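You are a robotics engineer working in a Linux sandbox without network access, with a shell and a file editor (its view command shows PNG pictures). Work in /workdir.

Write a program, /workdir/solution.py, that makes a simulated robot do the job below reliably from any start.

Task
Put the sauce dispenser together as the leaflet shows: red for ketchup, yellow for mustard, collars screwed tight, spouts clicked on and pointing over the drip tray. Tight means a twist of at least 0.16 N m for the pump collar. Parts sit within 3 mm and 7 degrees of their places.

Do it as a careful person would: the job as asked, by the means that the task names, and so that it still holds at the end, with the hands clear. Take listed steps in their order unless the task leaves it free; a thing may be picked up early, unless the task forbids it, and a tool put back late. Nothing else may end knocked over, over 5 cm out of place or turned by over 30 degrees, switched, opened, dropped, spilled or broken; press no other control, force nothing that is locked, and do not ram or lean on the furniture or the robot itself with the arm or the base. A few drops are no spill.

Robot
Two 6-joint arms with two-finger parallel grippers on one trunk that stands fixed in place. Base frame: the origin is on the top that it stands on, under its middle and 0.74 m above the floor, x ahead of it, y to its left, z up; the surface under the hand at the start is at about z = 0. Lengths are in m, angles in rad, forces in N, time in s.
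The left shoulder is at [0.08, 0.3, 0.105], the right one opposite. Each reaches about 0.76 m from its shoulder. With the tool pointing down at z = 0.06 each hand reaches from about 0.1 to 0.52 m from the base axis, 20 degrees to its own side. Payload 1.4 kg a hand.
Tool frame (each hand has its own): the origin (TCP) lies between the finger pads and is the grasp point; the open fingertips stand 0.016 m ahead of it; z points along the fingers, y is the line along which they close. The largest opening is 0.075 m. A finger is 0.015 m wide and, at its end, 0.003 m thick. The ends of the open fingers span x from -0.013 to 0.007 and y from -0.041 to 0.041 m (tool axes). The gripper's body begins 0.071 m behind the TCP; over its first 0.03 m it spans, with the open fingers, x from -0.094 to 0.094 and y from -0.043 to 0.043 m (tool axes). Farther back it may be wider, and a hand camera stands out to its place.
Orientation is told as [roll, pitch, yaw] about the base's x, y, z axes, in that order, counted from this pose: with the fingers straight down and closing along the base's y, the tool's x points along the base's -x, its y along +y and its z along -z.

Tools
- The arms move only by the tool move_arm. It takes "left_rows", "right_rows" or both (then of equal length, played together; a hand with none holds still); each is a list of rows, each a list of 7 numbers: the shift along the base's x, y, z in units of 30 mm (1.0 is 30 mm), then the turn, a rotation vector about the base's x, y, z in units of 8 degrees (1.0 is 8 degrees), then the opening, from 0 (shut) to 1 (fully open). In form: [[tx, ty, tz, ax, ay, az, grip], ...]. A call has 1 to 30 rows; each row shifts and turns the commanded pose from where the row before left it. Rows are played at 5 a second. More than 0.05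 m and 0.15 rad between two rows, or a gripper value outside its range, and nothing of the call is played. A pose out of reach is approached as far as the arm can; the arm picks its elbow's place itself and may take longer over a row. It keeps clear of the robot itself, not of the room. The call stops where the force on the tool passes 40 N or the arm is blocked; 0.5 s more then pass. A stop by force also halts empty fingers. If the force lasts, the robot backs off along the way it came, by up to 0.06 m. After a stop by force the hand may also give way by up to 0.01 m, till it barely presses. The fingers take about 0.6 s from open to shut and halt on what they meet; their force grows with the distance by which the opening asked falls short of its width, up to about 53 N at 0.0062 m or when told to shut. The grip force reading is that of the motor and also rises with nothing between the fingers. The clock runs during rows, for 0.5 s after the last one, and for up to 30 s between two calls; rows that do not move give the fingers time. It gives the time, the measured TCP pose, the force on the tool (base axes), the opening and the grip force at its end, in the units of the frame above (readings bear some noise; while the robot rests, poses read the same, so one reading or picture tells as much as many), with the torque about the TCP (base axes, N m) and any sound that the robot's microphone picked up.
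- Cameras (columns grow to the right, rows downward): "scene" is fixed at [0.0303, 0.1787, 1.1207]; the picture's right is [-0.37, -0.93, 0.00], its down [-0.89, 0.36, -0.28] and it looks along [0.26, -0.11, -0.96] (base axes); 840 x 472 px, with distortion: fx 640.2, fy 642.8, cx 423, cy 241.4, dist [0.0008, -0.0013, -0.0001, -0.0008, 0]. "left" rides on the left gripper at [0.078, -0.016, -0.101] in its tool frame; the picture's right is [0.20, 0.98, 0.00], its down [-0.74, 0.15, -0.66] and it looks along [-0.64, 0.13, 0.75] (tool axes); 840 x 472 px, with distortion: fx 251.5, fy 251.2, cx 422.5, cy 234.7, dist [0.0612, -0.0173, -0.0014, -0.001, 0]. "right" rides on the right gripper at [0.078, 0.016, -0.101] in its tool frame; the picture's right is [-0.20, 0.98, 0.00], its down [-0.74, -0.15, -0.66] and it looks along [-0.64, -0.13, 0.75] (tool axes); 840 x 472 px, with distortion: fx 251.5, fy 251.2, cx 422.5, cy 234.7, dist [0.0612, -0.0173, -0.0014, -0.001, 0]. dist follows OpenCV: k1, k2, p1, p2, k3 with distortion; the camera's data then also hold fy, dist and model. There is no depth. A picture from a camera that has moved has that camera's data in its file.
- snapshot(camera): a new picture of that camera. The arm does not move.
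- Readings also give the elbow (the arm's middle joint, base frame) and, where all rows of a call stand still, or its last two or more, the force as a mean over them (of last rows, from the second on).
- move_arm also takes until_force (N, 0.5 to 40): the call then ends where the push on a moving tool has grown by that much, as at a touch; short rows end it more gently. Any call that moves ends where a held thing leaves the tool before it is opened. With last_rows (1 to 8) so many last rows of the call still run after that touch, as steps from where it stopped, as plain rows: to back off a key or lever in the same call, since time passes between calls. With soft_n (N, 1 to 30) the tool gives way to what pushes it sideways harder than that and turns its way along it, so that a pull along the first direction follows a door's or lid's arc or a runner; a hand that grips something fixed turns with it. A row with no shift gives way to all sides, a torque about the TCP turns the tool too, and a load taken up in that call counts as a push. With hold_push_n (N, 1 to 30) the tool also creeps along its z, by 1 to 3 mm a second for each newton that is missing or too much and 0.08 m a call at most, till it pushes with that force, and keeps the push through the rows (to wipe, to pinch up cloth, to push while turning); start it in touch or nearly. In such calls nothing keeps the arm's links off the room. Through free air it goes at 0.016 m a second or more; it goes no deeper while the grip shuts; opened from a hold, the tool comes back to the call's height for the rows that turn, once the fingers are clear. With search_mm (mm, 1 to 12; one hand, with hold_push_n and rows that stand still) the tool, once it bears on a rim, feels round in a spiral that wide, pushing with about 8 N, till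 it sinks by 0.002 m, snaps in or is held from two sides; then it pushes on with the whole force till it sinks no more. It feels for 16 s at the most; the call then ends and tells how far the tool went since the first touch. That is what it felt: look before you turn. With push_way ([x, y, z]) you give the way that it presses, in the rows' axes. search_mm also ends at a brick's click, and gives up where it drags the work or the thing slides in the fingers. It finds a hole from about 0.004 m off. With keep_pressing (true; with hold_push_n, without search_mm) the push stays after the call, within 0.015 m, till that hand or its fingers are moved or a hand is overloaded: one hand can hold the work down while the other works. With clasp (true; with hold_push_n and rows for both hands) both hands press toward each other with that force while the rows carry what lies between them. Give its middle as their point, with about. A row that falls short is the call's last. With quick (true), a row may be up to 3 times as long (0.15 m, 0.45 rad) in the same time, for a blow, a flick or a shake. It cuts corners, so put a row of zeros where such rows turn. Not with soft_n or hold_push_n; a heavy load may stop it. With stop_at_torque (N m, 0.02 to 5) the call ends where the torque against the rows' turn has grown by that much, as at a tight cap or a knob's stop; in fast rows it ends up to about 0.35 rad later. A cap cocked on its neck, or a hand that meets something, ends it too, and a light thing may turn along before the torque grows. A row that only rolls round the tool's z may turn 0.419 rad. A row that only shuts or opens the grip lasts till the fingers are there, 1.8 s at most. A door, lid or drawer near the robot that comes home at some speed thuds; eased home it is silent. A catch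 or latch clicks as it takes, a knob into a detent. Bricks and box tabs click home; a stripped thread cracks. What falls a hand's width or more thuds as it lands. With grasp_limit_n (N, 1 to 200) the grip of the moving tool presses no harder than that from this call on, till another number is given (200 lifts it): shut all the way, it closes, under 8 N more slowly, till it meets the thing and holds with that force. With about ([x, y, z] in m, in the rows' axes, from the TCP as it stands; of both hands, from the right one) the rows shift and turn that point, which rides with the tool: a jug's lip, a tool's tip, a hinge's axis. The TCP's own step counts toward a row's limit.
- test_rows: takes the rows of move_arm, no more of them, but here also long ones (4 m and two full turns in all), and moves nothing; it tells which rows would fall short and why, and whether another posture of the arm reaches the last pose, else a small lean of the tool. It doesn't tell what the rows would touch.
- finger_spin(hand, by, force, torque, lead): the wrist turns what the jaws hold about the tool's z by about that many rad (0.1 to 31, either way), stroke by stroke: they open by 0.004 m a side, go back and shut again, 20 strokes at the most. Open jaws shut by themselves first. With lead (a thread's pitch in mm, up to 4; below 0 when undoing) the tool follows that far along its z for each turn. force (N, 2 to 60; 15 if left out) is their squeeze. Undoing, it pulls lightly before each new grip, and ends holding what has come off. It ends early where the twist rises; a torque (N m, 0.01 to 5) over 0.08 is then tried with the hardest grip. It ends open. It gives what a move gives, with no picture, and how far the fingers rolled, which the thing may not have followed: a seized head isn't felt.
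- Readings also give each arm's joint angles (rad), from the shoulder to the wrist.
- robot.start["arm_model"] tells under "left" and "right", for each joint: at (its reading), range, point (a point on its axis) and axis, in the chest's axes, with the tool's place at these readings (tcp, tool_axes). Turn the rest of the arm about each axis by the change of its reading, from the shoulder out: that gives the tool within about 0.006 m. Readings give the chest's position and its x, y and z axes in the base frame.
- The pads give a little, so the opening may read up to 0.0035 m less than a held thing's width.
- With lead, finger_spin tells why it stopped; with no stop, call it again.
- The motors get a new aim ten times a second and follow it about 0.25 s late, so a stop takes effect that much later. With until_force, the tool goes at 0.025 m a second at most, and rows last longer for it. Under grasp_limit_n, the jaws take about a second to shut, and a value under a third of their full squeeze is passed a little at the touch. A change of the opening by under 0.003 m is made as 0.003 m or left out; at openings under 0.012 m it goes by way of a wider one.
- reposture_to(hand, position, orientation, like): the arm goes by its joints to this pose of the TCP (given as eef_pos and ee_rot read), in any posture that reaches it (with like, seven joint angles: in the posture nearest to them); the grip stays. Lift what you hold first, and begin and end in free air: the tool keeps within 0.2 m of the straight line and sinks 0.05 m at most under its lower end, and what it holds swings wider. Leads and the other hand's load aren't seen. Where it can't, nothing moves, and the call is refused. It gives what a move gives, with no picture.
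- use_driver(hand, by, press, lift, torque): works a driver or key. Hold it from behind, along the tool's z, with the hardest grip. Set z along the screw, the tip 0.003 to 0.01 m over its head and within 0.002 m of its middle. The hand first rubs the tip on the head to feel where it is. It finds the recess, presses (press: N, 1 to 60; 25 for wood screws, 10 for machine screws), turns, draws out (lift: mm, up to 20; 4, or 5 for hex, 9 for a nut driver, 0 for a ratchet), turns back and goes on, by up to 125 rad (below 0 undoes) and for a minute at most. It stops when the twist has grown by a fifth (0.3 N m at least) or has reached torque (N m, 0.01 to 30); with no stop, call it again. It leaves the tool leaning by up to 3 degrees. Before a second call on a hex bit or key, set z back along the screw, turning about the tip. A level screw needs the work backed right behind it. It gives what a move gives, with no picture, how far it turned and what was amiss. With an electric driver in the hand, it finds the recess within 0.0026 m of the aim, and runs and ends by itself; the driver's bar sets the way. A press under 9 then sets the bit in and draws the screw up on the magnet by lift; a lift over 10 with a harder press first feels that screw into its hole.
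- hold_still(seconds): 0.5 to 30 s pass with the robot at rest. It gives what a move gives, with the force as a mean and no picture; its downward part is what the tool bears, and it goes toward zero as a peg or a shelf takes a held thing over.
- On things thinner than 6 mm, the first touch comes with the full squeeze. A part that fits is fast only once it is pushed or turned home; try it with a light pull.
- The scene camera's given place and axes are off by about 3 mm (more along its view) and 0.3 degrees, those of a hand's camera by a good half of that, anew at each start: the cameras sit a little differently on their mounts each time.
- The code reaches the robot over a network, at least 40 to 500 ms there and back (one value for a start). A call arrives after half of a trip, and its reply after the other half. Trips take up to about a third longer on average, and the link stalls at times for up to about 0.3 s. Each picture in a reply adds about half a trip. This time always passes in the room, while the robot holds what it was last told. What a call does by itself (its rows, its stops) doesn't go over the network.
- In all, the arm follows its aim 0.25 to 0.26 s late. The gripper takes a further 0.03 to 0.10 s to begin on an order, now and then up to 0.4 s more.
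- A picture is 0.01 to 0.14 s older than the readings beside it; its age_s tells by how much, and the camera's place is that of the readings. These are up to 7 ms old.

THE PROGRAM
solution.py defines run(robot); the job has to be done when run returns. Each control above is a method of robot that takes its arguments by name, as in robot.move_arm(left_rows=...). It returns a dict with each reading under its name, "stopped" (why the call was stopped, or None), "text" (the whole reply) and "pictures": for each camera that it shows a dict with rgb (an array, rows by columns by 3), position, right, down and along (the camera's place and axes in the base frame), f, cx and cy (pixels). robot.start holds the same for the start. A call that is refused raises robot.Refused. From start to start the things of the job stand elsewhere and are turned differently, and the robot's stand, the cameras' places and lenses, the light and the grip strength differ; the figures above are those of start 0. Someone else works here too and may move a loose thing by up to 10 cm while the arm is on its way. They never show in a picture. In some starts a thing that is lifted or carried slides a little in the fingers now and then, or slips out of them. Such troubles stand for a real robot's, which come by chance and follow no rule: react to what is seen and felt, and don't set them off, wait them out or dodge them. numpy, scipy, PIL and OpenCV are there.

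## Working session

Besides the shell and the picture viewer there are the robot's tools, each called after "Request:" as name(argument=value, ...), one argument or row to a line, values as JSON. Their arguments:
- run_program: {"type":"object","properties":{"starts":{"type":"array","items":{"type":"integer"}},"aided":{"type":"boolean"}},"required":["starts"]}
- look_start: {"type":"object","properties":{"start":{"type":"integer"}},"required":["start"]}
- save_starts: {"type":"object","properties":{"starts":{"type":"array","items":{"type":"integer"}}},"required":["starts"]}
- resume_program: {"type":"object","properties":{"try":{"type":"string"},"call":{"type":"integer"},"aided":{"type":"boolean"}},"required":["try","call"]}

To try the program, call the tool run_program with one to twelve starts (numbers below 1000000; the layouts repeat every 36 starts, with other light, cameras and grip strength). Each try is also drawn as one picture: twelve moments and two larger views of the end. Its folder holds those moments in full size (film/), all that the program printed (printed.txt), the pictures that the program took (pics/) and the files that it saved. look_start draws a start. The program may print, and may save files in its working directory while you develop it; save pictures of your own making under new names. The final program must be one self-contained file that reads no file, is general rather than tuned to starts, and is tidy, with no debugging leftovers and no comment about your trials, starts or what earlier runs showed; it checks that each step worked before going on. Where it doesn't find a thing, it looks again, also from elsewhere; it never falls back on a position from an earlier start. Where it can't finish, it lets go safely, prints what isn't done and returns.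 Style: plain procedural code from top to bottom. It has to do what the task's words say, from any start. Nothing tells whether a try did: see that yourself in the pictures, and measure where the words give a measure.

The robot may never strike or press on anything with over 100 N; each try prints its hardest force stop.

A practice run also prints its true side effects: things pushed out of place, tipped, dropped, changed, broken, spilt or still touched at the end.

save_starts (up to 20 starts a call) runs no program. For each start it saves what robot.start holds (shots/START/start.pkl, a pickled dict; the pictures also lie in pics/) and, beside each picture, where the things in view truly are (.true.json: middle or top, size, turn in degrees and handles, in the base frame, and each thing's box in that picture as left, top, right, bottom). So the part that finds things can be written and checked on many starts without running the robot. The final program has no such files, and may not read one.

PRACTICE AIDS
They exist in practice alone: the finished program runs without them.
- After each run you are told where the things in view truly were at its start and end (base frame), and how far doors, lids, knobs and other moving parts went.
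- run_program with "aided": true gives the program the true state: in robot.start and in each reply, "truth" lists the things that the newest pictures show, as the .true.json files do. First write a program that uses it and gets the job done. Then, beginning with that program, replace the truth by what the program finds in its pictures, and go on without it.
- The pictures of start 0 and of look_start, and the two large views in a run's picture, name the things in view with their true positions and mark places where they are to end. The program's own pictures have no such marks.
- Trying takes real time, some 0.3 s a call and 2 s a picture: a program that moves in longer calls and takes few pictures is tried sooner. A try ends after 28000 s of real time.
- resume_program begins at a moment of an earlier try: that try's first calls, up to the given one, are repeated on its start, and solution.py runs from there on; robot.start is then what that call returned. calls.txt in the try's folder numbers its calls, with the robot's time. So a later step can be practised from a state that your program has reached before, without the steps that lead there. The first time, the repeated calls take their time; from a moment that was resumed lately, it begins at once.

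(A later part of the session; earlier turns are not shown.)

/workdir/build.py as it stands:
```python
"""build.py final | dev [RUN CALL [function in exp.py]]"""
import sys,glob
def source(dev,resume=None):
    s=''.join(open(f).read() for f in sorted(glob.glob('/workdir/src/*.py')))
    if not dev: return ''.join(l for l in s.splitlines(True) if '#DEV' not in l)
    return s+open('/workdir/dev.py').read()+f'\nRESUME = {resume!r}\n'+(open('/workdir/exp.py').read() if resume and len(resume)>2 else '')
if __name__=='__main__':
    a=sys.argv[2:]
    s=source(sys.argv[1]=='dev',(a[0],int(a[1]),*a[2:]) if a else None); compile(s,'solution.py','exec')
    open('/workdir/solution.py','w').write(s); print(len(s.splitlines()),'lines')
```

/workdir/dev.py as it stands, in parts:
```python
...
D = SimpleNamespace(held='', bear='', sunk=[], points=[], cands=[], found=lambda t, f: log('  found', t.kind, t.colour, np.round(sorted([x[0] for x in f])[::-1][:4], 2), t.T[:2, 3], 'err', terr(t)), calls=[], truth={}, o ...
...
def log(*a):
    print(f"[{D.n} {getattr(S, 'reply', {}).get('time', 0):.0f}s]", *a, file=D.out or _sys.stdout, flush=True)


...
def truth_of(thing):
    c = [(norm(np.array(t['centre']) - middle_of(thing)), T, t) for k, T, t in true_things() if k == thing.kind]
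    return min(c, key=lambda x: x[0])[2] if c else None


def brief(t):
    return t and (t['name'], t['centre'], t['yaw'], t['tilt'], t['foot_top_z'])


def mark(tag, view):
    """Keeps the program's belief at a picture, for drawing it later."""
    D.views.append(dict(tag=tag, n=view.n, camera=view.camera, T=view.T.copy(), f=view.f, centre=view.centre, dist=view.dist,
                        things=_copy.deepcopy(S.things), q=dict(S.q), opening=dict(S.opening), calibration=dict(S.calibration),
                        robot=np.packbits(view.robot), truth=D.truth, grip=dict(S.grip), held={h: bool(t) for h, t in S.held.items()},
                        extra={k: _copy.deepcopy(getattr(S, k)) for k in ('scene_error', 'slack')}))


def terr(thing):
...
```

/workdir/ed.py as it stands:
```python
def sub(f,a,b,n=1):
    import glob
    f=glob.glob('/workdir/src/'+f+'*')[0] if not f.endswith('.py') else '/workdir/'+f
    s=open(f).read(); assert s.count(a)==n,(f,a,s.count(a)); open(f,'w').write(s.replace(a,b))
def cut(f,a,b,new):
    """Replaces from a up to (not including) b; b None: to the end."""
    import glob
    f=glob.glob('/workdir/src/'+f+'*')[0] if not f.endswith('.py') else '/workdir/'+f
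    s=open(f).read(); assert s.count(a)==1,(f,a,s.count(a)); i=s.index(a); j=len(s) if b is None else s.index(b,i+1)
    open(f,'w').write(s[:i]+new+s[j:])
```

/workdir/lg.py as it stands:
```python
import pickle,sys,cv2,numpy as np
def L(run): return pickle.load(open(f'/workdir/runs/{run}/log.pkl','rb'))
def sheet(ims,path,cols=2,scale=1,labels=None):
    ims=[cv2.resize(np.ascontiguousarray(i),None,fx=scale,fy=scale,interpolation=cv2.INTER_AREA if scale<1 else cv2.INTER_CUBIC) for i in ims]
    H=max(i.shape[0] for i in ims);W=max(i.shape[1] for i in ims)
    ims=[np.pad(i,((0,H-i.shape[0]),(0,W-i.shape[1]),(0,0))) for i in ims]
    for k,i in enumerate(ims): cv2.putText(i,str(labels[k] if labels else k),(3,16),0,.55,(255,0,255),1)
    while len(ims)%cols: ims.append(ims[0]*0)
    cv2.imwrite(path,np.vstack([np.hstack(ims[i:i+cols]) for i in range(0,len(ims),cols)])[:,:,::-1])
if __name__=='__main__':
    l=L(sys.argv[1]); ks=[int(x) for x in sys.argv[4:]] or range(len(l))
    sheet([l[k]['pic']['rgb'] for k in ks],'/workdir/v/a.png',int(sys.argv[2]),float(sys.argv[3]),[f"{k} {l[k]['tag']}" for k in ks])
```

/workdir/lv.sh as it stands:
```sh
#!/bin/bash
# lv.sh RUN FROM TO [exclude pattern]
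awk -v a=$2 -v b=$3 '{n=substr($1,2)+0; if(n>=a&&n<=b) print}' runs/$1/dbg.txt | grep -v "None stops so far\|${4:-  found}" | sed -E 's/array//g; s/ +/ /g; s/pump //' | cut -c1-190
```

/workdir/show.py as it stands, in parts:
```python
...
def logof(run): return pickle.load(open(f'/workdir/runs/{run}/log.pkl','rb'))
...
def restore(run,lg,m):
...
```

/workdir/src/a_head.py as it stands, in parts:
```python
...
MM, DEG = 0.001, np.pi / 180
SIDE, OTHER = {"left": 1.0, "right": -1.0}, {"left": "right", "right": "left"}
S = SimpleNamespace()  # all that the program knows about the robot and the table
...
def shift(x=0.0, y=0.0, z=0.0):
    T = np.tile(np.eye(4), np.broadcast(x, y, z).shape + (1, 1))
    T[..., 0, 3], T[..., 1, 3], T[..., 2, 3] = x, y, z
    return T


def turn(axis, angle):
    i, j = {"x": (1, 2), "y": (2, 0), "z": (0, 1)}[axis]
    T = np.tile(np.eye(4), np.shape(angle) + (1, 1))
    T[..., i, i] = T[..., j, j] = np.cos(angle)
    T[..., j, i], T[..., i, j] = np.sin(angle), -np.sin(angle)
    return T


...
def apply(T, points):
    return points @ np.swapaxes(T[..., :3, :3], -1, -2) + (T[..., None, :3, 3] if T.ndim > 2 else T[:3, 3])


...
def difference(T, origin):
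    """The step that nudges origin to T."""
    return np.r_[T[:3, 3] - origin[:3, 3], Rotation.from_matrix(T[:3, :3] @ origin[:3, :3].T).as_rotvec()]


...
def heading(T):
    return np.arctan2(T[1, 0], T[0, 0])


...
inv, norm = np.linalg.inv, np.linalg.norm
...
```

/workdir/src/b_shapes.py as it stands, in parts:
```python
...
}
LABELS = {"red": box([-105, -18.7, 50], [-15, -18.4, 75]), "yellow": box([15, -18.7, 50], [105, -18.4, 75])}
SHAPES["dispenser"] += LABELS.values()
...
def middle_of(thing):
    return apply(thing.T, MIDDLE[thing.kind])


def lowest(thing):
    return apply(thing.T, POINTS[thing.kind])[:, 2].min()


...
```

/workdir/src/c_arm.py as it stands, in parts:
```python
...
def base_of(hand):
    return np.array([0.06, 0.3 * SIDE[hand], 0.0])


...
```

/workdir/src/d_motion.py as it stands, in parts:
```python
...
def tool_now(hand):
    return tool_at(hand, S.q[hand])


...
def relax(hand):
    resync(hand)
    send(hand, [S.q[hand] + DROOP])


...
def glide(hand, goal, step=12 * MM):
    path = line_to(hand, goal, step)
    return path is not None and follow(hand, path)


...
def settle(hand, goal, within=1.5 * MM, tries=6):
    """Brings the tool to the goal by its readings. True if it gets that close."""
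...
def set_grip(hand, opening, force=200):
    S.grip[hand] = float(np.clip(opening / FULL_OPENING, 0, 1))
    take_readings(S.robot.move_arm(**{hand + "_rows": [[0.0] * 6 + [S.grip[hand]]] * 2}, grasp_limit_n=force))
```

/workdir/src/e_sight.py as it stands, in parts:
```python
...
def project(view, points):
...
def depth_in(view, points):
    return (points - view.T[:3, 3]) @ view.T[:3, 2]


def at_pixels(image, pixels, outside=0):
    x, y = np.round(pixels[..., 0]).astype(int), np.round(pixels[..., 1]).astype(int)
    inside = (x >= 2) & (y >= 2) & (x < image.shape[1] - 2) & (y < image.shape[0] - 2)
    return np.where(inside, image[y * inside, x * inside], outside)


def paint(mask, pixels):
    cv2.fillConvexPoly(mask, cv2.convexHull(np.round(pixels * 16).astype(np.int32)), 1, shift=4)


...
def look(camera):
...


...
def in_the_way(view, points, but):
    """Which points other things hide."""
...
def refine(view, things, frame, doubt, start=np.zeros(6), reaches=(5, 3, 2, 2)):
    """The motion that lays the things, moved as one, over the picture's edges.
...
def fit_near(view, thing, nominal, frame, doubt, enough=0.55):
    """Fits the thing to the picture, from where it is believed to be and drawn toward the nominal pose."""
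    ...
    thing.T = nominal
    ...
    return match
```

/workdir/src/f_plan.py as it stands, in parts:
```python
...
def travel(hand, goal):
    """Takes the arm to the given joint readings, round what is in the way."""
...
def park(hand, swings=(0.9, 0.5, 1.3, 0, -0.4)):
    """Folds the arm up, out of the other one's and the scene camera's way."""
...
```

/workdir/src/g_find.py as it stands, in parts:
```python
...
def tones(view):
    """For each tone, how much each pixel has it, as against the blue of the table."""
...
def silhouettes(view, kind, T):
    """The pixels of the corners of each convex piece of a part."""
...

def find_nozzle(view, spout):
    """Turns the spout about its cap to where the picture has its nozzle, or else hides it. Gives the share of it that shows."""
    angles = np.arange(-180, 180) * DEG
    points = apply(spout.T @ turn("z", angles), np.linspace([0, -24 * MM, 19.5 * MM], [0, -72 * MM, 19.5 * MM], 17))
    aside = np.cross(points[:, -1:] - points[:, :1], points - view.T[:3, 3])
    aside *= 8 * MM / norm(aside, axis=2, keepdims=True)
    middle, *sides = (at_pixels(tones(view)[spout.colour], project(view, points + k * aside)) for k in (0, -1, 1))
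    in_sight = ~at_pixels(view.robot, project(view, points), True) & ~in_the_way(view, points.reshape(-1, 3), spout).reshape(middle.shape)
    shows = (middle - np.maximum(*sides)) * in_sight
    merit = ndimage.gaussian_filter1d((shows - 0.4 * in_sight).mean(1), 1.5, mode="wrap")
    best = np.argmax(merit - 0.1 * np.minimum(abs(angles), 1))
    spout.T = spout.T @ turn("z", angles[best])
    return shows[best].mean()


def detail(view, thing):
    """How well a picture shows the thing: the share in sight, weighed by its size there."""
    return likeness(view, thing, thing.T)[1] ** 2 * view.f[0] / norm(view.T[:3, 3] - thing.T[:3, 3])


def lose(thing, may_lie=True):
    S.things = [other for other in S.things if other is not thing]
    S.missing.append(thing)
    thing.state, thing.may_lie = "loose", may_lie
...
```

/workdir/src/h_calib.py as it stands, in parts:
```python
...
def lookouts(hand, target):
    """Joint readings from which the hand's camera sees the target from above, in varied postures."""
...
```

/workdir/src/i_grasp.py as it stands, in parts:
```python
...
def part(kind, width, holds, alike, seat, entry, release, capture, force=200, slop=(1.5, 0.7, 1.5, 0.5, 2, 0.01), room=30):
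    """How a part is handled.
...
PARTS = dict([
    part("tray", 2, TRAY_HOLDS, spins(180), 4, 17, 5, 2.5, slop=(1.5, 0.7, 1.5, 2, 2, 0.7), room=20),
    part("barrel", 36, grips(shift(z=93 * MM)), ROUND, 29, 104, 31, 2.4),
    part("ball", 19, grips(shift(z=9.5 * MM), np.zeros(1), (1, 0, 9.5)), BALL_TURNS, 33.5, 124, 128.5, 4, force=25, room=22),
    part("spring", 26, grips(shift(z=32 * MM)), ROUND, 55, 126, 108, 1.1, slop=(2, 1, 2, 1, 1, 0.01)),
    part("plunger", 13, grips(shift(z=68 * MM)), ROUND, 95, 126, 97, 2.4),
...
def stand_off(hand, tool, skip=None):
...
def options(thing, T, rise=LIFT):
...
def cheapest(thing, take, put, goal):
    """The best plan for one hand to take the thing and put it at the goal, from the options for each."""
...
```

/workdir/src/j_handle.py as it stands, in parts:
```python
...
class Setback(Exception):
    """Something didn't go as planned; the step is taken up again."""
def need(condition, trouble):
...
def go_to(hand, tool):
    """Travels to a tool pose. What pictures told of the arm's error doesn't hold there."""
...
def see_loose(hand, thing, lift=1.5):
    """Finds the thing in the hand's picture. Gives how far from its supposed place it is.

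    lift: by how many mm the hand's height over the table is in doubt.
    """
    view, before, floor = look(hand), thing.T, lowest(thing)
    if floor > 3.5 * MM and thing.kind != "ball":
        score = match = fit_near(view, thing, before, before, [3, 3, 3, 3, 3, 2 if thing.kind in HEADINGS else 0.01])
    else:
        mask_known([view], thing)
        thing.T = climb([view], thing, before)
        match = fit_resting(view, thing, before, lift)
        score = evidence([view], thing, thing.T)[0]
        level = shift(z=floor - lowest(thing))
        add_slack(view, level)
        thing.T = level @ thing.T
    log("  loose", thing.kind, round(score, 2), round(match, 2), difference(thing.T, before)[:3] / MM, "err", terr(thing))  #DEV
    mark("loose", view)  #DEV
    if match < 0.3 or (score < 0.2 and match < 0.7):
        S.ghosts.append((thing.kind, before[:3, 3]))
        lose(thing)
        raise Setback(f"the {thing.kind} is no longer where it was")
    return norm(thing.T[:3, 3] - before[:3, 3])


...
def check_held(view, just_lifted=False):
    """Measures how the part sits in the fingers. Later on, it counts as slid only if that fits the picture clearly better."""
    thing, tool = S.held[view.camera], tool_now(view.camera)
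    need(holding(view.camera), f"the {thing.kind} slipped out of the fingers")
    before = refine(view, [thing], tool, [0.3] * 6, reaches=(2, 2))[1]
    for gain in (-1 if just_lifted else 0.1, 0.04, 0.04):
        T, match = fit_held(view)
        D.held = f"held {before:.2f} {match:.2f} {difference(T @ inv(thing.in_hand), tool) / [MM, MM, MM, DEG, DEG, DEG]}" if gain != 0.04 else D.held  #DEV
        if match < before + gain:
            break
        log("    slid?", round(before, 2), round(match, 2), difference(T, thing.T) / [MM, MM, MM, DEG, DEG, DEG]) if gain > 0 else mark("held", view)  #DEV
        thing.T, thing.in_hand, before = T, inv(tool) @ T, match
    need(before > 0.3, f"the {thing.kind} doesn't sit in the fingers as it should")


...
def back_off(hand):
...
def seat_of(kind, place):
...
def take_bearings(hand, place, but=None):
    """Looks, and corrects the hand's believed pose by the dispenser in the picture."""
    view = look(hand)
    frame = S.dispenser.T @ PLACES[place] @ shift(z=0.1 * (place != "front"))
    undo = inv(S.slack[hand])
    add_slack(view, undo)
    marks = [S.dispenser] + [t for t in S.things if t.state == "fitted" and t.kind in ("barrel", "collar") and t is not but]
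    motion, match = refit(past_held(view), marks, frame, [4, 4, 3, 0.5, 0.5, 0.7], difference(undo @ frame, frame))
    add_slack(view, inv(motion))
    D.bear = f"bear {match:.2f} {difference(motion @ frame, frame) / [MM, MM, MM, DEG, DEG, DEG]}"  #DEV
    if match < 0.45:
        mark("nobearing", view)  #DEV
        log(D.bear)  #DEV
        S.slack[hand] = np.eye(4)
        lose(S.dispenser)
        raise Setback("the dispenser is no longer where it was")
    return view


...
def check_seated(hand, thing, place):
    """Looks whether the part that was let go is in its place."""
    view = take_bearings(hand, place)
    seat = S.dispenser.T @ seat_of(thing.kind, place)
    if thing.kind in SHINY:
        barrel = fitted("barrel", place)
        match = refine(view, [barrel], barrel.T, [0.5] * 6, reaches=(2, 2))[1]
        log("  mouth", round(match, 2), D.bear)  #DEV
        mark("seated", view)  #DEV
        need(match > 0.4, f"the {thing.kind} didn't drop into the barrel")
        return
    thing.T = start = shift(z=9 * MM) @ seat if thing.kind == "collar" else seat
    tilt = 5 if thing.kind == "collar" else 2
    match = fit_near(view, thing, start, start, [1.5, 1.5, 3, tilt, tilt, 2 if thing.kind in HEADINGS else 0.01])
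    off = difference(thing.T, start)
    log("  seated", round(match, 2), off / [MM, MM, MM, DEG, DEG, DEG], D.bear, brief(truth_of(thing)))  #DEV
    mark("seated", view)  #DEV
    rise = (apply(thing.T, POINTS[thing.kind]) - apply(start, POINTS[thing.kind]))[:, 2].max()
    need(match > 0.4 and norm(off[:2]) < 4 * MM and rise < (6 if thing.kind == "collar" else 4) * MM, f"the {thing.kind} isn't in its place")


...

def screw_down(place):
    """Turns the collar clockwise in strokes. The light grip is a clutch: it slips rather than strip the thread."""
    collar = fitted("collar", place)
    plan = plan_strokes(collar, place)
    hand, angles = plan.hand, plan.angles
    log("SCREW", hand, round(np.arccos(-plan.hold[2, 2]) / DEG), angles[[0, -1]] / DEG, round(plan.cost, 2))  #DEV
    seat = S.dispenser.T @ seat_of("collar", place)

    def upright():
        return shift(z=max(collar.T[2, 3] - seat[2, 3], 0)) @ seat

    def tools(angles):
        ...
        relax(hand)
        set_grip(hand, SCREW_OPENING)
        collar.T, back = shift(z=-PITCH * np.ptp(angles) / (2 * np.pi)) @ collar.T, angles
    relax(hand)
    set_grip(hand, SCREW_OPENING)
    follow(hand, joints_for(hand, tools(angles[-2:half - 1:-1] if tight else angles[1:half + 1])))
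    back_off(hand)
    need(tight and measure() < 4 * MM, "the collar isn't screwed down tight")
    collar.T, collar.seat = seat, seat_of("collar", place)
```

View /workdir/v/a.png

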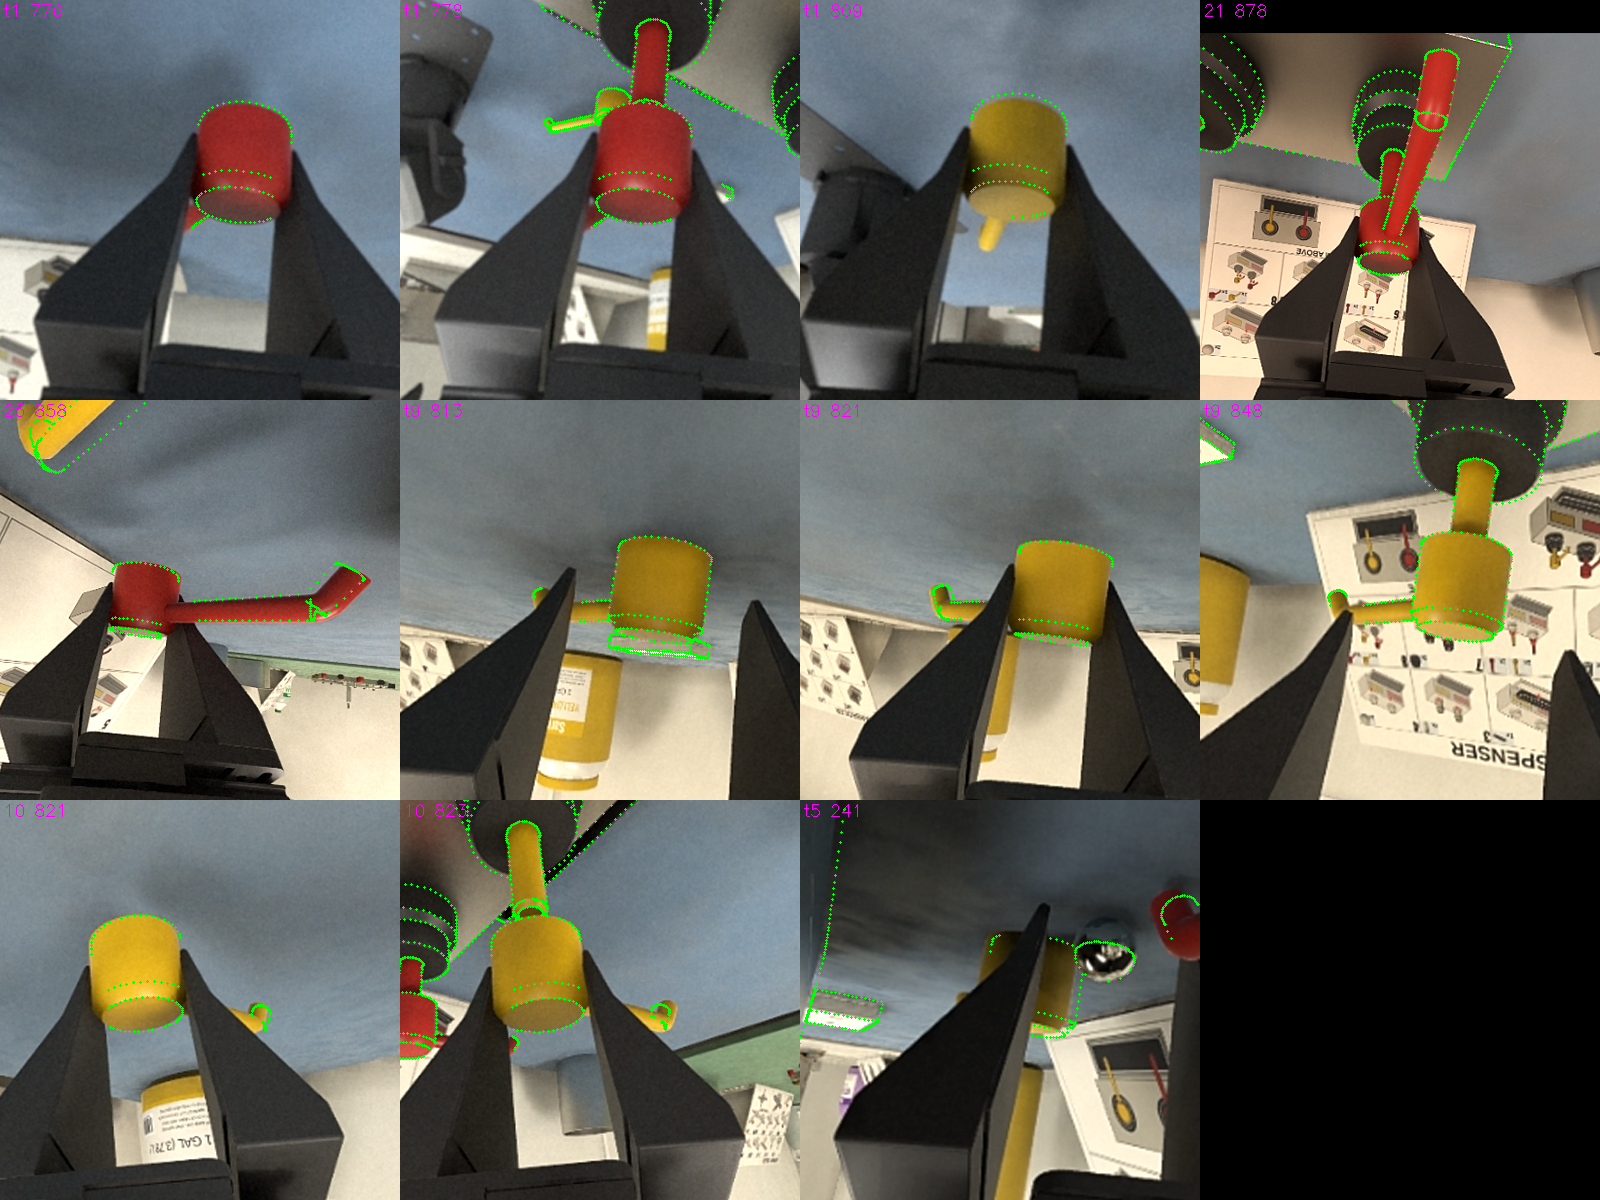

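```bash
cd /workdir && cat > e.py <<'E'
from ed import *
cut('g','def find_nozzle','def detail','''def find_nozzle(view, spout):
    """Turns a spout about its cap if the picture has its nozzle clearly elsewhere. Gives the share of the nozzle that shows."""
    if spout.kind != "spout":
        return 0.0
    mask = view.robot.astype(np.uint8)
    for kind, T in [("spout", spout.T)] + [(t.kind, t.T) for t in S.things if t.kind == "plunger" and t.colour == spout.colour]:
        for pixels in silhouettes(view, kind, T)[:2 if kind == "spout" else None]:
            paint(mask, pixels)
    angles = np.arange(-90, 91) * DEG
    points = apply(spout.T @ turn("z", angles), NOZZLE)
    aside = np.cross(np.gradient(points, axis=1), points - view.T[:3, 3])
    aside *= 8 * MM / norm(aside, axis=2, keepdims=True)
    middle, *sides = (at_pixels(tones(view)[spout.colour], project(view, points + k * aside)) for k in (0, -1, 1))
    in_sight = at_pixels(mask == 0, project(view, points), False) & ~in_the_way(view, points.reshape(-1, 3), spout).reshape(middle.shape)
    shows = (middle - np.maximum(*sides)) * in_sight
    merit = ndimage.gaussian_filter1d((shows - 0.4 * in_sight).mean(1), 1.5)
    best = np.argmax(merit - 0.05 * abs(angles) + 0.2 * (angles == 0))
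    D.nozzle = merit[90], merit.max(), angles[merit.argmax()] / DEG  #DEV
    spout.T = spout.T @ turn("z", angles[best])
    return shows[best].mean()


''')
sub('b','''LABELS = {''','''NOZZLE = np.r_[np.linspace([0, -22, 19.5], [0, -70, 19.5], 13), np.linspace([0, -74, 18], [0, -79, 12], 3)] * MM  # its middle line
LABELS = {''')
E
python3 e.py && cat > t.py <<'E'
from show import *
import glob,os
rows=[]
for d in sorted(glob.glob('runs/02[23]_*')):
    run=os.path.basename(d); lg=logof(run)
    for m in lg['views']:
        if m['tag'] not in('loose','held','high','hover','seated'): continue
        v=restore(run,lg,m)
        sp=[t for t in S.things if t.kind=='spout']
        if not sp: continue
        t=min(sp,key=lambda t:norm(t.T[:3,3]-apply(v.T,np.array([0,0,.13]))))
        if norm(t.T[:3,3]-v.T[:3,3])>.2 or depth_in(v,t.T[:3,3])<.08 or abs(project(v,t.T[:3,3])[0]-420)>90: continue
        e0=terr(t); T0=t.T; s=find_nozzle(v,t); e1=terr(t)
        if e0 is None: continue
        print(run,m['n'],m['tag'],t.colour,'before',e0[3],'after',e1[3],'share',round(s,2), np.round(D.nozzle,2),'   <<<' if abs(e1[3])>3 or e0[3]!=e1[3] else '')
E
python3 t.py | awk '{print}' > v/o.txt; wc -l v/o.txt; grep -c '<<<' v/o.txt; grep '<<<' v/o.txt; grep seated v/o.txt | awk '{printf "%s ",$10}'
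```

```text
146 v/o.txt
21
022_start21 907 held yellow before 8.5 after 8.5 share 0.06 [  0.03   0.1  -12.  ]    <<<
023_start10 823 high yellow before -3.1 after -3.1 share 0.0 [-0.03  0.12  5.  ]    <<<
023_start17 918 held yellow before 18.5 after 18.5 share 0.0 [ -0.01   0.19 -20.  ]    <<<
023_start17 935 loose yellow before 26.0 after -2.0 share 1.0 [ -0.47   0.59 -28.  ]    <<<
023_start17 940 loose yellow before 46.2 after 9.2 share 0.88 [ -0.28   0.52 -37.  ]    <<<
023_start17 948 loose yellow before 45.8 after -0.2 share 0.69 [ -0.41   0.38 -46.  ]    <<<
023_start17 952 loose yellow before 45.5 after 0.5 share 0.54 [ -0.4    0.32 -45.  ]    <<<
023_start17 962 held yellow before 44.5 after -1.5 share 0.56 [ -0.32   0.32 -46.  ]    <<<
023_start17 964 high yellow before 50.4 after -0.6 share 0.68 [ -0.31   0.35 -51.  ]    <<<
023_start17 972 hover yellow before 50.3 after 0.3 share 0.62 [ -0.31   0.36 -50.  ]    <<<
023_start17 987 seated yellow before 51.1 after 0.1 share 0.62 [ -0.4    0.33 -51.  ]    <<<
023_start25 907 held yellow before 11.7 after -6.3 share 0.31 [ -0.08   0.16 -18.  ]    <<<
023_start25 927 loose yellow before 19.4 after -0.6 share 0.86 [ -0.36   0.49 -20.  ]    <<<
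023_start25 931 loose yellow before 21.1 after 1.1 share 0.83 [ -0.44   0.48 -20.  ]    <<<
023_start25 936 held yellow before 19.9 after -0.1 share 0.88 [ -0.41   0.5  -21.  ]    <<<
023_start25 938 high yellow before 21.0 after -0.0 share 0.88 [ -0.45   0.52 -21.  ]    <<<
023_start25 946 hover yellow before 21.0 after -0.0 share 0.88 [ -0.44   0.52 -21.  ]    <<<
023_start25 959 hover yellow before 21.0 after -0.0 share 0.88 [ -0.45   0.52 -21.  ]    <<<
023_start25 976 seated yellow before 21.0 after 1.0 share 0.88 [ -0.48   0.49 -20.  ]    <<<
023_start5 194 loose yellow before 0.2 after -2.8 share 0.72 [ 0.1   0.42 -3.  ]    <<<
023_start5 780 loose red before 10.1 after 0.1 share 1.0 [ -1.06   0.57 -10.  ]    <<<
0.59 0.75 0.19 0.88 0.81 1.0 0.94 0.94 0.81 0.44 0.57 0.62 0.94 0.31 0.94 0.88 0.81 0.55 0.81 0.5 
```

```bash
cd /workdir && cat > e.py <<'E'
from ed import *
sub('j','''    view, before, floor = look(hand), thing.T, lowest(thing)
''','''    view = look(hand)
    find_nozzle(view, thing)
    before, floor = thing.T, lowest(thing)
''')
sub('j','''    before = refine(view, [thing], tool, [0.3] * 6, reaches=(2, 2))[1]
''','''    find_nozzle(view, thing)
    thing.in_hand, before = inv(tool) @ thing.T, refine(view, [thing], tool, [0.3] * 6, reaches=(2, 2))[1]
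''')
sub('j','''    thing.T = start = shift(z=9 * MM) @ seat if thing.kind == "collar" else seat
    tilt = 5 if thing.kind == "collar" else 2
''','''    thing.T = shift(z=9 * MM) @ seat if thing.kind == "collar" else seat
    find_nozzle(view, thing)
    start, tilt = thing.T, 5 if thing.kind == "collar" else 2
''')
sub('j','''    collar.T, collar.seat = seat, seat_of("collar", place)''','''    collar.T, collar.seat = seat, seat_of("collar", place)


# ---------------------------------------------------------------- aiming a spout

def views_onto(part):
    """Pictures that may show a fitted part, with bearings taken: the scene camera's, then the hands' from place after place."""
    for hand in SIDE:
        park(hand)
    view = look("scene")
    motion, match = refine(view, [S.dispenser], S.dispenser.T, [3, 3, 0.1, 0.1, 0.1, 2])
    if match > 0.45:
        view.T = inv(motion) @ view.T
        yield view
    for hand in sorted(SIDE, key=lambda hand: abs(norm(part.T[:3, 3] - base_of(hand)) - 0.45)):
        S.slack[hand] = np.eye(4)
        for q in lookouts(hand, middle_of(part)):
            if travel(hand, q):
                yield take_bearings(hand, part.place)
        park(hand)


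def measure_aim(spout):
    """By what angle a fitted spout is turned from pointing straight over the tray."""
    seat = S.dispenser.T @ seat_of("spout", spout.place)
    for view in views_onto(spout):
        before = spout.T
        seen = find_nozzle(view, spout) > 0.55 and fit_near(view, spout, spout.T, spout.T, [1.5, 1.5, 1, 0.5, 0.5, 4]) > 0.45
        angle, spout.T = heading(inv(seat) @ spout.T), before
        log("  aim", view.camera, seen, round(angle / DEG, 1), brief(truth_of(spout)), brief(truth_of(S.dispenser))), mark("aim", view)  #DEV
        if seen:
            spout.T, spout.seat = seat @ turn("z", angle), seat_of("spout", spout.place) @ turn("z", angle)
            return angle
    raise Setback("the spout can't be seen on its rod")


def turn_spout(spout, angle):
    goal = spout.T @ turn("z", angle)
    plan = S.plan = cheapest(spout, options(spout, spout.T, 0), options(spout, goal, 0), goal)
    hand, opening = plan.hand, PARTS["spout"].opening
    need(np.isfinite(plan.cost), "no hand can turn the spout")
    log("TURN", hand, round(plan.cost, 2), round(np.arccos(-plan.take[2, 2]) / DEG), round(angle / DEG, 1))  #DEV
    park(OTHER[hand])
    set_grip(hand, opening)
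    go_to(hand, stand_off(hand, plan.take, spout))
    for _ in range(2):
        take_bearings(hand, spout.place)
        settle(hand, plan.take)
    need(norm(difference(plan.take, tool_now(hand))[:3]) < 3 * MM, "the hand can't get to the spout")
    set_grip(hand, 0, 25)
    spout.T = spout.T @ inv(plan.take) @ plan.take
    glide(hand, plan.put, 4 * MM)
    settle(hand, plan.put, tries=2)
    log("  turned", difference(tool_now(hand), plan.put) / [MM, MM, MM, DEG, DEG, DEG], S.reply[hand + "_force"], S.reply[hand + "_torque"])  #DEV
    relax(hand)
    set_grip(hand, opening)
    spout.T = goal
    back_off(hand)


def aim_spouts():
    """Turns the fitted spouts on their rods till they point over the tray."""
    spouts = [thing for thing in S.things if thing.state == "fitted" and thing.kind == "spout"]
    for _ in range(8):
        angle, spout = max(((measure_aim(spout), spout) for spout in spouts), key=lambda aim: abs(aim[0]))
        if abs(angle) < 3.5 * DEG:
            return
        turn_spout(spout, np.clip(-angle, -25 * DEG, 25 * DEG))
    raise Setback("a spout doesn't point over the tray")''')
sub('j','''    spout.T = spout.T @ inv(plan.take) @ plan.take
''','')
sub('k','''        screw_down(place)
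''','''        screw_down(place)
    if kind == "spout":
        aim_spouts()
''')
E
python3 e.py; cat exp.py | head -30; ./lv.sh 023_start2 25 330 "found\|refit\|NOTE" | cut -c1-175 | head -70
```

```text
def twist_test(steps):
    place = "red"
    collar = fitted("collar", place)
    plan = plan_strokes(collar, place)
    hand, angles = plan.hand, plan.angles
    seat = S.dispenser.T @ seat_of("collar", place)
    tools = lambda a: seat @ turn("z", a) @ plan.hold
    set_grip(hand, SCREW_OPENING)
    a0 = angles[-4]
    go_to(hand, tools(a0) @ shift(z=-BACK_OFF))
    take_bearings(hand, place)
    glide(hand, tools(a0))
    take_bearings(hand, place)
    settle(hand, tools(a0))
    set_grip(hand, 0, 35)
    start = tool_now(hand)

    def twist(lead, snap=True):
        before = tool_now(hand)
        axis = shift(*(before @ inv(plan.hold))[:3, 3])
        q0 = S.q[hand]
        q = joints_for(hand, axis @ turn("z", -lead) @ inv(axis) @ before)
        send(hand, [leading(hand, [q])[0]] * 3)
        r = S.reply
        if snap:
            look(hand)
        log("twist", lead, "moved", round(-difference(tool_now(hand), before)[5], 3), "total", round(-difference(tool_now(hand), start)[5] / DEG, 1), ((S.q[hand] - q0) * 1e3).round(), r[hand + "_torque"], r[hand + "_force"], r[hand + "_grasp_force"],
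            snap and (truth_of(collar)["yaw"], truth_of(collar)["centre"], truth_of(S.dispenser)["yaw"]))
[48 78s] calibration [0.8 0.81 0.82 0.84 0.82 0.85 0.91 0.82 0.82 0.8 0.75 0.83 0.85] {'left': (([ 0.04, 0.13, -0.77, 1.01, 0.23, 2.26]), ([ 1.9, 2.1, -2.5, 1. , -0.4, -1.9]))
[48 78s] SURVEY [] missing []
[49 78s] PICK tray left 2.04 tilt 0 0 at [0.329 0.671] to [0.223 0.336 0.005] 
[53 92s] loose tray 0.44 0.54 [-2.594 4.386 0. ] err [-0.1 5.7 1.3 -2.4]
[58 98s] loose tray 0.57 0.85 [-2.693 1.2 0. ] err [-2.8 6.9 1.3 0. ]
[60 100s] miss [ 0.381 -0.063 -1.199]
[63 103s] lifted 1.9 held 0.36 0.76 [-0.015 -0.153 -1.02 1.773 0.883 -0.159] err [-1.4 5.4 -0.3 0.6]
[77 118s] slid? 0.69 0.81 [-0.795 0.21 -1.618 0.136 1.327 -0.007]
[77 118s] slid? 0.81 0.86 [ 0.194 0.049 -0.822 -0.007 0.207 -0.009]
[83 123s] lined 3 11 0.9 bear 0.77 [-2.086 2.665 0.081 0.361 -0.023 0.261] held 0.80 0.81 [ 0.237 0.078 -0.479 -0.047 -0.012 -0.069] rel (([ 0.2, 1.5, -2.7]), 9)
[92 132s] sunk [49.0, 46.0, 42.4, 40.4, 38.9, 37.8, 36.4, 36.1] [ 8.587 -1.815 2.327] (([ -8.4, -1.9, -23.5]), 9)
[93 135s] slid [ 3.447 -3.358 6.019 7.273 -4.129 -0.236] [3.5, -2.0, 6.0]
[94 137s] slid [ 4.042 -2.517 2.031 0.344 -2.615 -0.74 ] [-6.6, 2.5, 12.7]
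[95 139s] slid [ 4.268 -1.859 2.236 -0.573 -1.159 -0.677] [-4.6, 3.9, 14.3]
[97 140s] -1.5 (([-0.1, 0.8, -2.9]), 3) ('drip tray', [0.221, 0.329, 0.019], 88.0, 3, [0.004, 0.035])
[108 149s] lined 2 5 0.8 bear 0.77 [-1.734 2.06 0.237 0.468 0.051 -0.007] held 0.85 0.84 [ 0.214 0.116 -0.345 -0.09 -0.161 -0.04 ] rel (([ 0.7, 0.6, -3.6]), 9)
[119 160s] sunk [50.8, 48.4, 46.4, 44.8, 43.7, 43.2, 42.3, 41.3, 40.4, 39.8] [6.142 0.545 6.099] (([ -6.1, -1.4, -21.7]), 9)
[120 162s] slid [ 2.622 -3.744 7.244 6.977 -3.616 -0.028] [3.6, -0.4, 2.9]
[121 164s] slid [ 2.719 -1.422 3.337 0.853 -1.879 -0.873] [-4.1, 1.5, 7.5]
[122 167s] slid [ 2.937 -0.852 2.895 -0.644 -0.678 -0.763] [-6.4, 3.8, 9.1]
[124 168s] 2.6 (([ 0.5, 1.7, -3.2]), 3) ('drip tray', [0.221, 0.329, 0.019], 87.0, 3, [0.004, 0.035])
[149 188s] lined 5 15 0.8 bear 0.77 [-2.224 1.867 0.184 0.277 -0.13 0.061] held 0.85 0.85 [ 0.153 0.245 -0.155 -0.584 -0.207 -0.115] rel (([ 1. , 1.6, -3. ]), 9)
[160 199s] sunk [47.8, 45.8, 43.8, 42.2, 41.4, 40.1, 39.4, 38.6, 37.4, 37.0] [7.357 0.776 3.927] (([ -5. , -0.8, -20.9]), 9)
[161 202s] slid [ 6.541 -1.902 6.745 7.396 -4.094 0.498] [3.7, -1.4, 4.1]
[162 204s] slid [ 7.267 -0.131 1.807 0.341 -2.63 -0.53 ] [-4.9, 0.3, 9.8]
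[163 206s] slid [ 7.285 0.555 1.774 -0.98 -1.327 -0.31 ] [-6.0, 3.8, 10.3]
[165 207s] 1.0 (([ 0.5, 0.6, -3.9]), 3) ('drip tray', [0.223, 0.325, 0.019], 88.0, 3, [0.004, 0.035])
[189 226s] lined 5 14 0.8 bear 0.75 [-2.307 2.583 0.223 0.303 -0.119 0.26 ] held 0.87 0.87 [ 0.168 0.093 -0.178 0.011 -0.289 -0.071] rel (([ 0.3, 1.3, -3.9]), 9)
[200 238s] sunk [47.8, 46.5, 44.4, 42.6, 40.7, 39.7, 38.3, 37.5, 36.6, 35.8] [ 7.779 -1.941 2.1 ] (([ -7.7, -1.1, -22.7]), 9)
[201 240s] slid [ 6.139 -2.524 5.125 7.504 -4.308 -0.199] [3.4, -2.7, 7.1]
[202 242s] slid [ 6.446 -2.285 1.23 0.469 -2.674 -0.61 ] [-4.2, 0.2, 13.4]
[203 244s] slid [ 6.853 -1.63 1.261 -0.683 -1.379 -0.558] [-6.2, 4.3, 14.7]
[205 245s] -0.6 (([ 0.7, 0.7, -4.1]), 3) ('drip tray', [0.221, 0.326, 0.019], 88.0, 3, [0.004, 0.035])
[207 247s] SETBACK the tray won't go into its recess
[218 265s] set down [34.0, 32.6, 32.4, 31.1] [0.197 0.083 0. ]
[221 268s] PICK tray left 1.97 tilt 3 3 at [0.196 0.084] to [0.223 0.336 0.005] 
[224 271s] loose tray 0.69 0.82 [ 0.756 -0.865 0. ] err [-0.8 -4.1 1.3 0.6]
[228 275s] loose tray 0.69 0.78 [ 0.646 -0.106 0. ] err [-0.1 -4.2 1.3 0.8]
[229 276s] miss [ 0.427 1.053 -0.325]
[232 279s] lifted 1.9 held 0.69 0.82 [-0.115 -0.248 0.372 -0.476 -0.904 0.01 ] err [-1.2 -3.8 2.1 0.2]
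[237 288s] slid? 0.66 0.84 [ 0.589 0.034 0.443 -0.148 -1.185 -0.013]
[240 290s] lined 1 2 0.8 bear 0.77 [-1.795 -1.264 0.049 -0.319 -0.06 0.334] held 0.68 0.75 [ 0.04 -0.076 -0.745 0.133 -0.02 -0.056] rel (([0.7, 0. , 0.4]), 4)
[249 299s] sunk [43.8, 41.4, 38.3, 36.5, 35.3, 34.8, 34.6, 34.1] [-4.17 0.297 8.143] (([ -5.4, -1.3, -12.6]), 4)
[250 301s] slid [ 1.87 -2.007 9.871 7.335 3.164 -0.082] [2.1, 4.8, 4.2]
[251 304s] slid [ 1.095 -2.816 1.576 0.025 0.82 0.043] [-2.3, -4.3, 3.6]
[252 306s] slid [-0.069 -0.414 0.635 -0.403 -0.036 0.433] [-5.2, -6.0, 8.1]
[254 307s] 6.1 (([ 0.5, -0.1, -0.7]), 0) ('drip tray', [0.221, 0.336, 0.015], -91.0, 0, [0.004, 0.026])
[257 310s] seated 0.83 [-0.121 0.584 -2.09 -0.541 0.025 0.416] bear 0.83 [-2.349 -2.095 0.05 -0.52 0.14 0.067] ('drip tray', [0.221, 0.336, 0.015], -91.0, 0, [0.004, 0.026])
[257 310s] DONE tray front
[258 310s] PICK barrel left 1.15 tilt 27 27 at [0.43 0.37] to [0.308 0.394 0.031] 
[261 318s] loose barrel 0.47 0.87 [-0.142 -0.198 0. ] err [ 2.3 2.1 -0.5]
[264 321s] loose barrel 0.43 0.82 [-0.654 0.186 0. ] err [ 1.7 2.3 -0.5]
[267 324s] miss [-0.122 -0.051 -0.79 ]
[270 327s] lifted 34.8 held 0.84 0.83 [ 0.823 0.542 -0.657 -0.069 0.031 0. ] err [ 1.8 3.1 -0.8]
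[272 330s] high bear 0.84 [-0.146 0.817 0.656 0.075 -0.133 -0.14 ] held 0.85 0.80 [-0.453 -0.198 0.467 0.008 -0.047 0. ] rel (([ 0.4, 0.6, -1.1]), 0) aim [0. 0. 0.]
[280 337s] lined 1 4 0.6 bear 0.87 [ 0.33 0.078 0.515 0.06 -0.14 -0.241] held 0.87 0.82 [-0.457 -0.152 0.484 -0.019 -0.035 0. ] rel (([ 0.6, 0.6, -0.7]), 1)
[285 342s] sunk True [207.4, 204.6, 202.2, 199.1] [-0.756 0.908 -6.697] [-0.027 0.478 -6.697]
[291 352s] lowered [-1.262 -0.106 0.748] [2.0, 1.3, 1.4]
[294 355s] seated 0.8 [-0.184 -0.174 0.153 0.109 -0.048 -0. ] bear 0.79 [-0.202 0.343 -0.014 0.132 -0.294 -0.183] ('barrel', [0.306, 0.391, 0.078], 113.0, 0, [0.029, 0.126])
[294 355s] DONE barrel red
[295 355s] PICK barrel left 1.3 tilt 27 27 at [ 0.471 -0.001] to [0.305 0.274 0.031] 
[298 361s] loose barrel 0.68 0.8 [ 0.599 -0.812 0. ] err [ 1.8 1. -0.5]
[302 365s] loose barrel 0.65 0.65 [-0.165 0.235 0. ] err [ 1.7 1.2 -0.5]
[304 367s] miss [-0.748 0.279 0.331]
[307 370s] lifted 33.8 held 0.32 0.86 [ 0.678 -0.182 1.453 -0.957 -0.024 -0.013] err [ 2.1 1.2 -0.3]
[309 374s] high bear 0.80 [ 0.531 0.355 -0.171 -0.238 -0.286 0.174] held 0.82 0.85 [ 0.82 0.162 -0.777 -0.111 0.274 0.004] rel (([0.3, 0.5, 0.2]), 0) aim [0. 0. 0.]
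[317 380s] lined 2 3 0.9 bear 0.79 [ 0.489 -1.051 -0.486 -0.225 -0.31 0.002] held 0.82 0.87 [ 0.838 0.201 -0.787 -0.134 0.302 0.01 ] rel (([-0.1, 0.1, 0.1]), 1)
[322 385s] sunk True [206.9, 203.6, 199.9, 196.4] [-1.049 0.905 -8.44 ] [-0.273 0.466 -8.44 ]
[328 394s] lowered [-1.836 0.734 0.162] [0.9, -0.9, 0.1]
```

```bash
cd /workdir && python3 show.py 023_start2 83 97 165 254 -g 1.5 -c 2; ./lv.sh 023_start7 25 470 "found\|refit\|NOTE\|loose\|miss\|slid?" | cut -c1-165 | head -64
```

```text
[50 77s] calibration [0.73 0.72 0.77 0.83 0.75 0.61 0.8 0.81 0.8 0.72 0.75 0.77 0.74] {'left': (([ 0.72, -0.43, -0. , -0.22, -2.31, 0.58]), ([ 3.7, 5. , -2.4, -1.1, 
[51 77s] PICK barrel left 8.75 tilt 33 33 at [0.619 0.356] to [0.36 0.16 0. ] 
[66 109s] lifted 34.8 held 0.48 0.88 [-0.603 -0.509 0.413 -0.71 -0.419 -0.014] err [2.5 1.7 0.1]
[75 120s] set down [102.6, 101.7, 101.6] [0.358 0.161 0.001]
[78 124s] lost rest None 0.0 0.87 [0.837 0.403]
[78 124s] PICK tray left 6.88 tilt 54 54 at [0.779 0.312] to [0.343 0.249 0.005] 
[99 148s] lifted 2.0 held 0.16 0.57 [-0.135 -0.179 -0.597 -0.014 0.087 -0.388] err [ 0.7 2.9 0. -0.1]
[100 151s] SETBACK the tray slipped out of the fingers
[104 155s] PICK tray left 4.06 tilt 45 45 at [0.69 0.338] to [0.343 0.249 0.005] 
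[111 162s] SETBACK the tray is no longer where it was
[112 162s] PICK tray left 3.92 tilt 33 33 at [0.684 0.333] to [0.343 0.249 0.005] 
[118 168s] SETBACK the hand can't get to the tray
[120 169s] PICK tray left 5.85 tilt 51 51 at [0.694 0.334] to [0.343 0.249 0.005] 
[140 189s] lifted 2.0 held 0.60 0.76 [-0.068 -0.742 0.365 -0.418 -0.177 -0.295] err [-1.6 3.6 2.7 0. ]
[159 209s] lined 3 10 1.1 bear 0.57 [-1.082 -2.222 0.504 -0.441 -0.209 0.14 ] held 0.82 0.84 [-0.305 -0.197 0.069 0.099 -0.082 -0.041] rel (([-4.6, -1.9, 1. ]), 6)
[165 215s] sunk [42.7, 39.2, 37.8, 37.5, 36.7] [-3.958 6.767 12.271] (([-4.9, -0.3, -8.6]), 6)
[166 217s] slid [-2.673 5.793 5.813 9.191 3.178 0.256] [-13.3, 2.5, 8.6]
[167 219s] slid [-2.587 4.052 4.465 2.876 0.882 -0.285] [-8.2, -4.7, 11.8]
[168 221s] slid [-3.141 3.907 6.976 1.054 -0.105 -0.3 ] [0.2, -4.0, 7.9]
[170 222s] 4.3 (([-4.3, -1.7, 0.2]), 5) ('drip tray', [0.342, 0.252, 0.02], 9.0, 5, [0.007, 0.034])
[184 234s] lined 2 8 1.0 bear 0.58 [-0.942 -1.841 0.442 -0.468 -0.252 0.207] held 0.82 0.81 [ 0.115 0.003 -0.021 -0.09 -0.115 -0.078] rel (([-4.6, -1.9, 0.8]), 6)
[195 244s] sunk [41.6, 39.5, 38.2, 36.9, 36.2, 35.3, 34.8, 31.8, 30.6, 29.7] [-4.129 5.9 5.411] (([ -4.7, -0.4, -14.5]), 6)
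[196 247s] slid [-4.394 6.052 3.913 9.9 3.564 -0.033] [-18.3, 1.7, 17.4]
[197 249s] slid [-2.755 3.618 4.596 2.636 0.206 -0.526] [-16.6, -4.8, 19.1]
[198 251s] slid [-3.162 3.241 3.807 1.431 -0.179 -0.346] [-5.5, -3.7, 11.8]
[200 252s] 0.3 (([-4.6, -3. , -1.6]), 9) ('drip tray', [0.342, 0.252, 0.019], 9.0, 9, [0.004, 0.033])
[211 261s] lined 2 5 0.3 bear 0.59 [-0.899 -1.665 0.438 -0.413 -0.192 0.22 ] held 0.78 0.79 [ 0.013 0.05 -0.056 -0.213 -0.055 -0.009] rel (([-4.9, -2. , 1.7]), 6)
[217 267s] sunk [41.0, 37.6, 36.8, 36.4, 35.1] [-3.657 6.164 11.25 ] (([-4.5, -0.1, -8.6]), 6)
[218 269s] slid [-4.226 4.417 4.25 8.734 3.86 -0.075] [-17.2, 2.3, 11.8]
[219 271s] slid [-3.416 3.024 4.181 2.409 0.862 -0.187] [-13.2, -6.1, 13.7]
[220 273s] slid [-3.858 3.604 6.105 0.735 0.136 -0.043] [-1.4, -4.3, 8.7]
[222 274s] 3.9 (([-5. , -2.1, -0.4]), 6) ('drip tray', [0.342, 0.252, 0.02], 9.0, 6, [0.006, 0.033])
[232 282s] lined 2 4 0.8 bear 0.63 [-1.006 -2.357 0.426 -0.501 -0.087 0.17 ] held 0.78 0.78 [ 0.032 0.07 -0.142 -0.292 0.413 0.006] rel (([-5.3, -1.6, 1.5]), 6)
[243 292s] sunk [42.0, 38.4, 37.3, 35.5, 33.4, 32.1, 30.9, 29.8, 29.5, 28.9] [-4.256 7.662 5.579] (([ -6.1, 1. , -15.4]), 6)
[244 295s] slid [-4.412 7.068 2.61 9.268 4.077 0.23 ] [-20.3, 1.7, 18.9]
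[245 297s] slid [-2.708 4.919 4.234 3.12 0.181 -0.007] [-17.2, -4.4, 19.9]
[246 299s] slid [-3.457 4.83 3.475 1.436 -0.007 -0.031] [-8.4, -4.6, 14.2]
[248 300s] 0.4 (([-4.7, -1.7, -1.6]), 9) ('drip tray', [0.342, 0.253, 0.019], 9.0, 9, [0.004, 0.033])
[250 301s] SETBACK the tray won't go into its recess
[265 321s] set down [34.4, 33.9] [ 0.399 -0.202 0.01 ]
[268 324s] PICK tray left 3.51 tilt 30 30 at [ 0.399 -0.202] to [0.343 0.249 0.005] 
[286 342s] lifted 2.2 held 0.36 0.71 [ 0.243 1.31 0.332 -1.42 -1.105 0.248] err [ 1.2 -2.6 2.8 -0.2]
[297 357s] lined 1 4 1.0 bear 0.70 [ 0.851 -1.929 0.227 -0.448 -0.259 0.218] held 0.83 0.82 [-0.016 0.034 0.062 -0.138 0.03 0.115] rel (([ 0. , 0.7, -0.7]), 5)
[307 366s] sunk [39.9, 35.6, 34.1, 33.9, 31.8, 31.7, 29.8, 29.8, 29.1] [-1.428 7.315 7.416] (([ 1.6, 4.5, -16.5]), 5)
[308 369s] slid [1.579 2.062 3.585 7.649 2.695 0.03 ] [-6.2, 4.4, 5.0]
[309 371s] slid [ 1.793 1.403 5.175 1.499 -0.494 -0.108] [0.5, -0.6, 8.1]
[310 373s] slid [ 0.871 1.709 5.117 0.224 -0.817 -0.014] [2.4, -2.5, 5.9]
[312 374s] 1.4 (([ 0.1, 1.8, -0.7]), 3) ('drip tray', [0.342, 0.247, 0.019], 8.0, 3, [0.004, 0.034])
[323 382s] lined 2 5 0.6 bear 0.70 [ 0.933 -1.918 0.298 -0.385 -0.321 0.192] held 0.78 0.81 [-0.081 0.139 0.059 -0.182 -0.671 -0.018] rel (([ 0.1, 0.3, -0.9]), 5)
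[329 388s] sunk [37.3, 32.6, 30.6, 30.1, 29.9] [-3.217 7.184 8.191] (([ 0.8, 3.1, -12.7]), 5)
[330 390s] slid [1.967 0.41 5.421 7.515 2.297 0.345] [-7.4, 3.5, 6.0]
[331 392s] slid [ 2.068 0.448 4.698 0.678 -0.503 0.428] [0.6, -2.6, 8.6]
[332 394s] slid [ 1.154 0.566 5.095 -0.009 -0.786 0.357] [2.8, -3.6, 5.4]
[334 395s] 2.5 (([-0.4, 2. , -1. ]), 2) ('drip tray', [0.343, 0.246, 0.019], 9.0, 2, [0.004, 0.034])
[341 400s] lined 1 2 0.9 bear 0.74 [ 0.807 -1.59 0.237 -0.414 -0.284 0.188] held 0.81 0.78 [-0.018 0.057 0.066 0.035 -0.374 0.089] rel (([ 0.3, 0.7, -0.2]), 5)
[352 411s] sunk [38.4, 34.1, 33.3, 32.3, 31.2, 30.0, 29.9, 26.6, 26.4, 24.9] [-2.042 6.566 3.123] (([ 2.2, 3.5, -17.8]), 5)
[353 413s] slid [-1.409 4.706 3.472 8.712 3.019 -0.069] [-7.1, 3.1, 10.1]
[354 415s] slid [ 0.414 3.477 5.867 2.52 -0.648 -0.758] [-2.3, -2.8, 13.9]
[355 417s] slid [ 0.515 3.843 7.642 1.333 -1.514 -0.485] [0.6, -4.0, 12.2]
[357 418s] -6.4 (([0.4, 0.1, 0.8]), 3) ('drip tray', [0.341, 0.25, 0.021], 8.0, 3, [0.009, 0.033])
[374 430s] lined 4 8 1.0 bear 0.65 [ 1.091 -1.37 0.279 -0.748 -0.114 0.246] held 0.77 0.72 [-0.196 0.148 -0.1 -0.127 0.06 -0.185] rel (([-0.4, 0.3, 0.7]), 6)
[382 438s] sunk [38.9, 36.2, 34.2, 33.8, 32.3, 32.2, 31.5] [-1.442 6.374 11.462] (([ 1.4, 2.3, -10.4]), 6)
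[383 441s] slid [ 1.307 -0.974 5.526 7.071 2.686 0.232] [-7.1, 3.6, 2.1]
[384 443s] slid [ 1.221 -0.426 3.964 0.538 0.298 0.301] [0.7, -2.9, 5.1]
```

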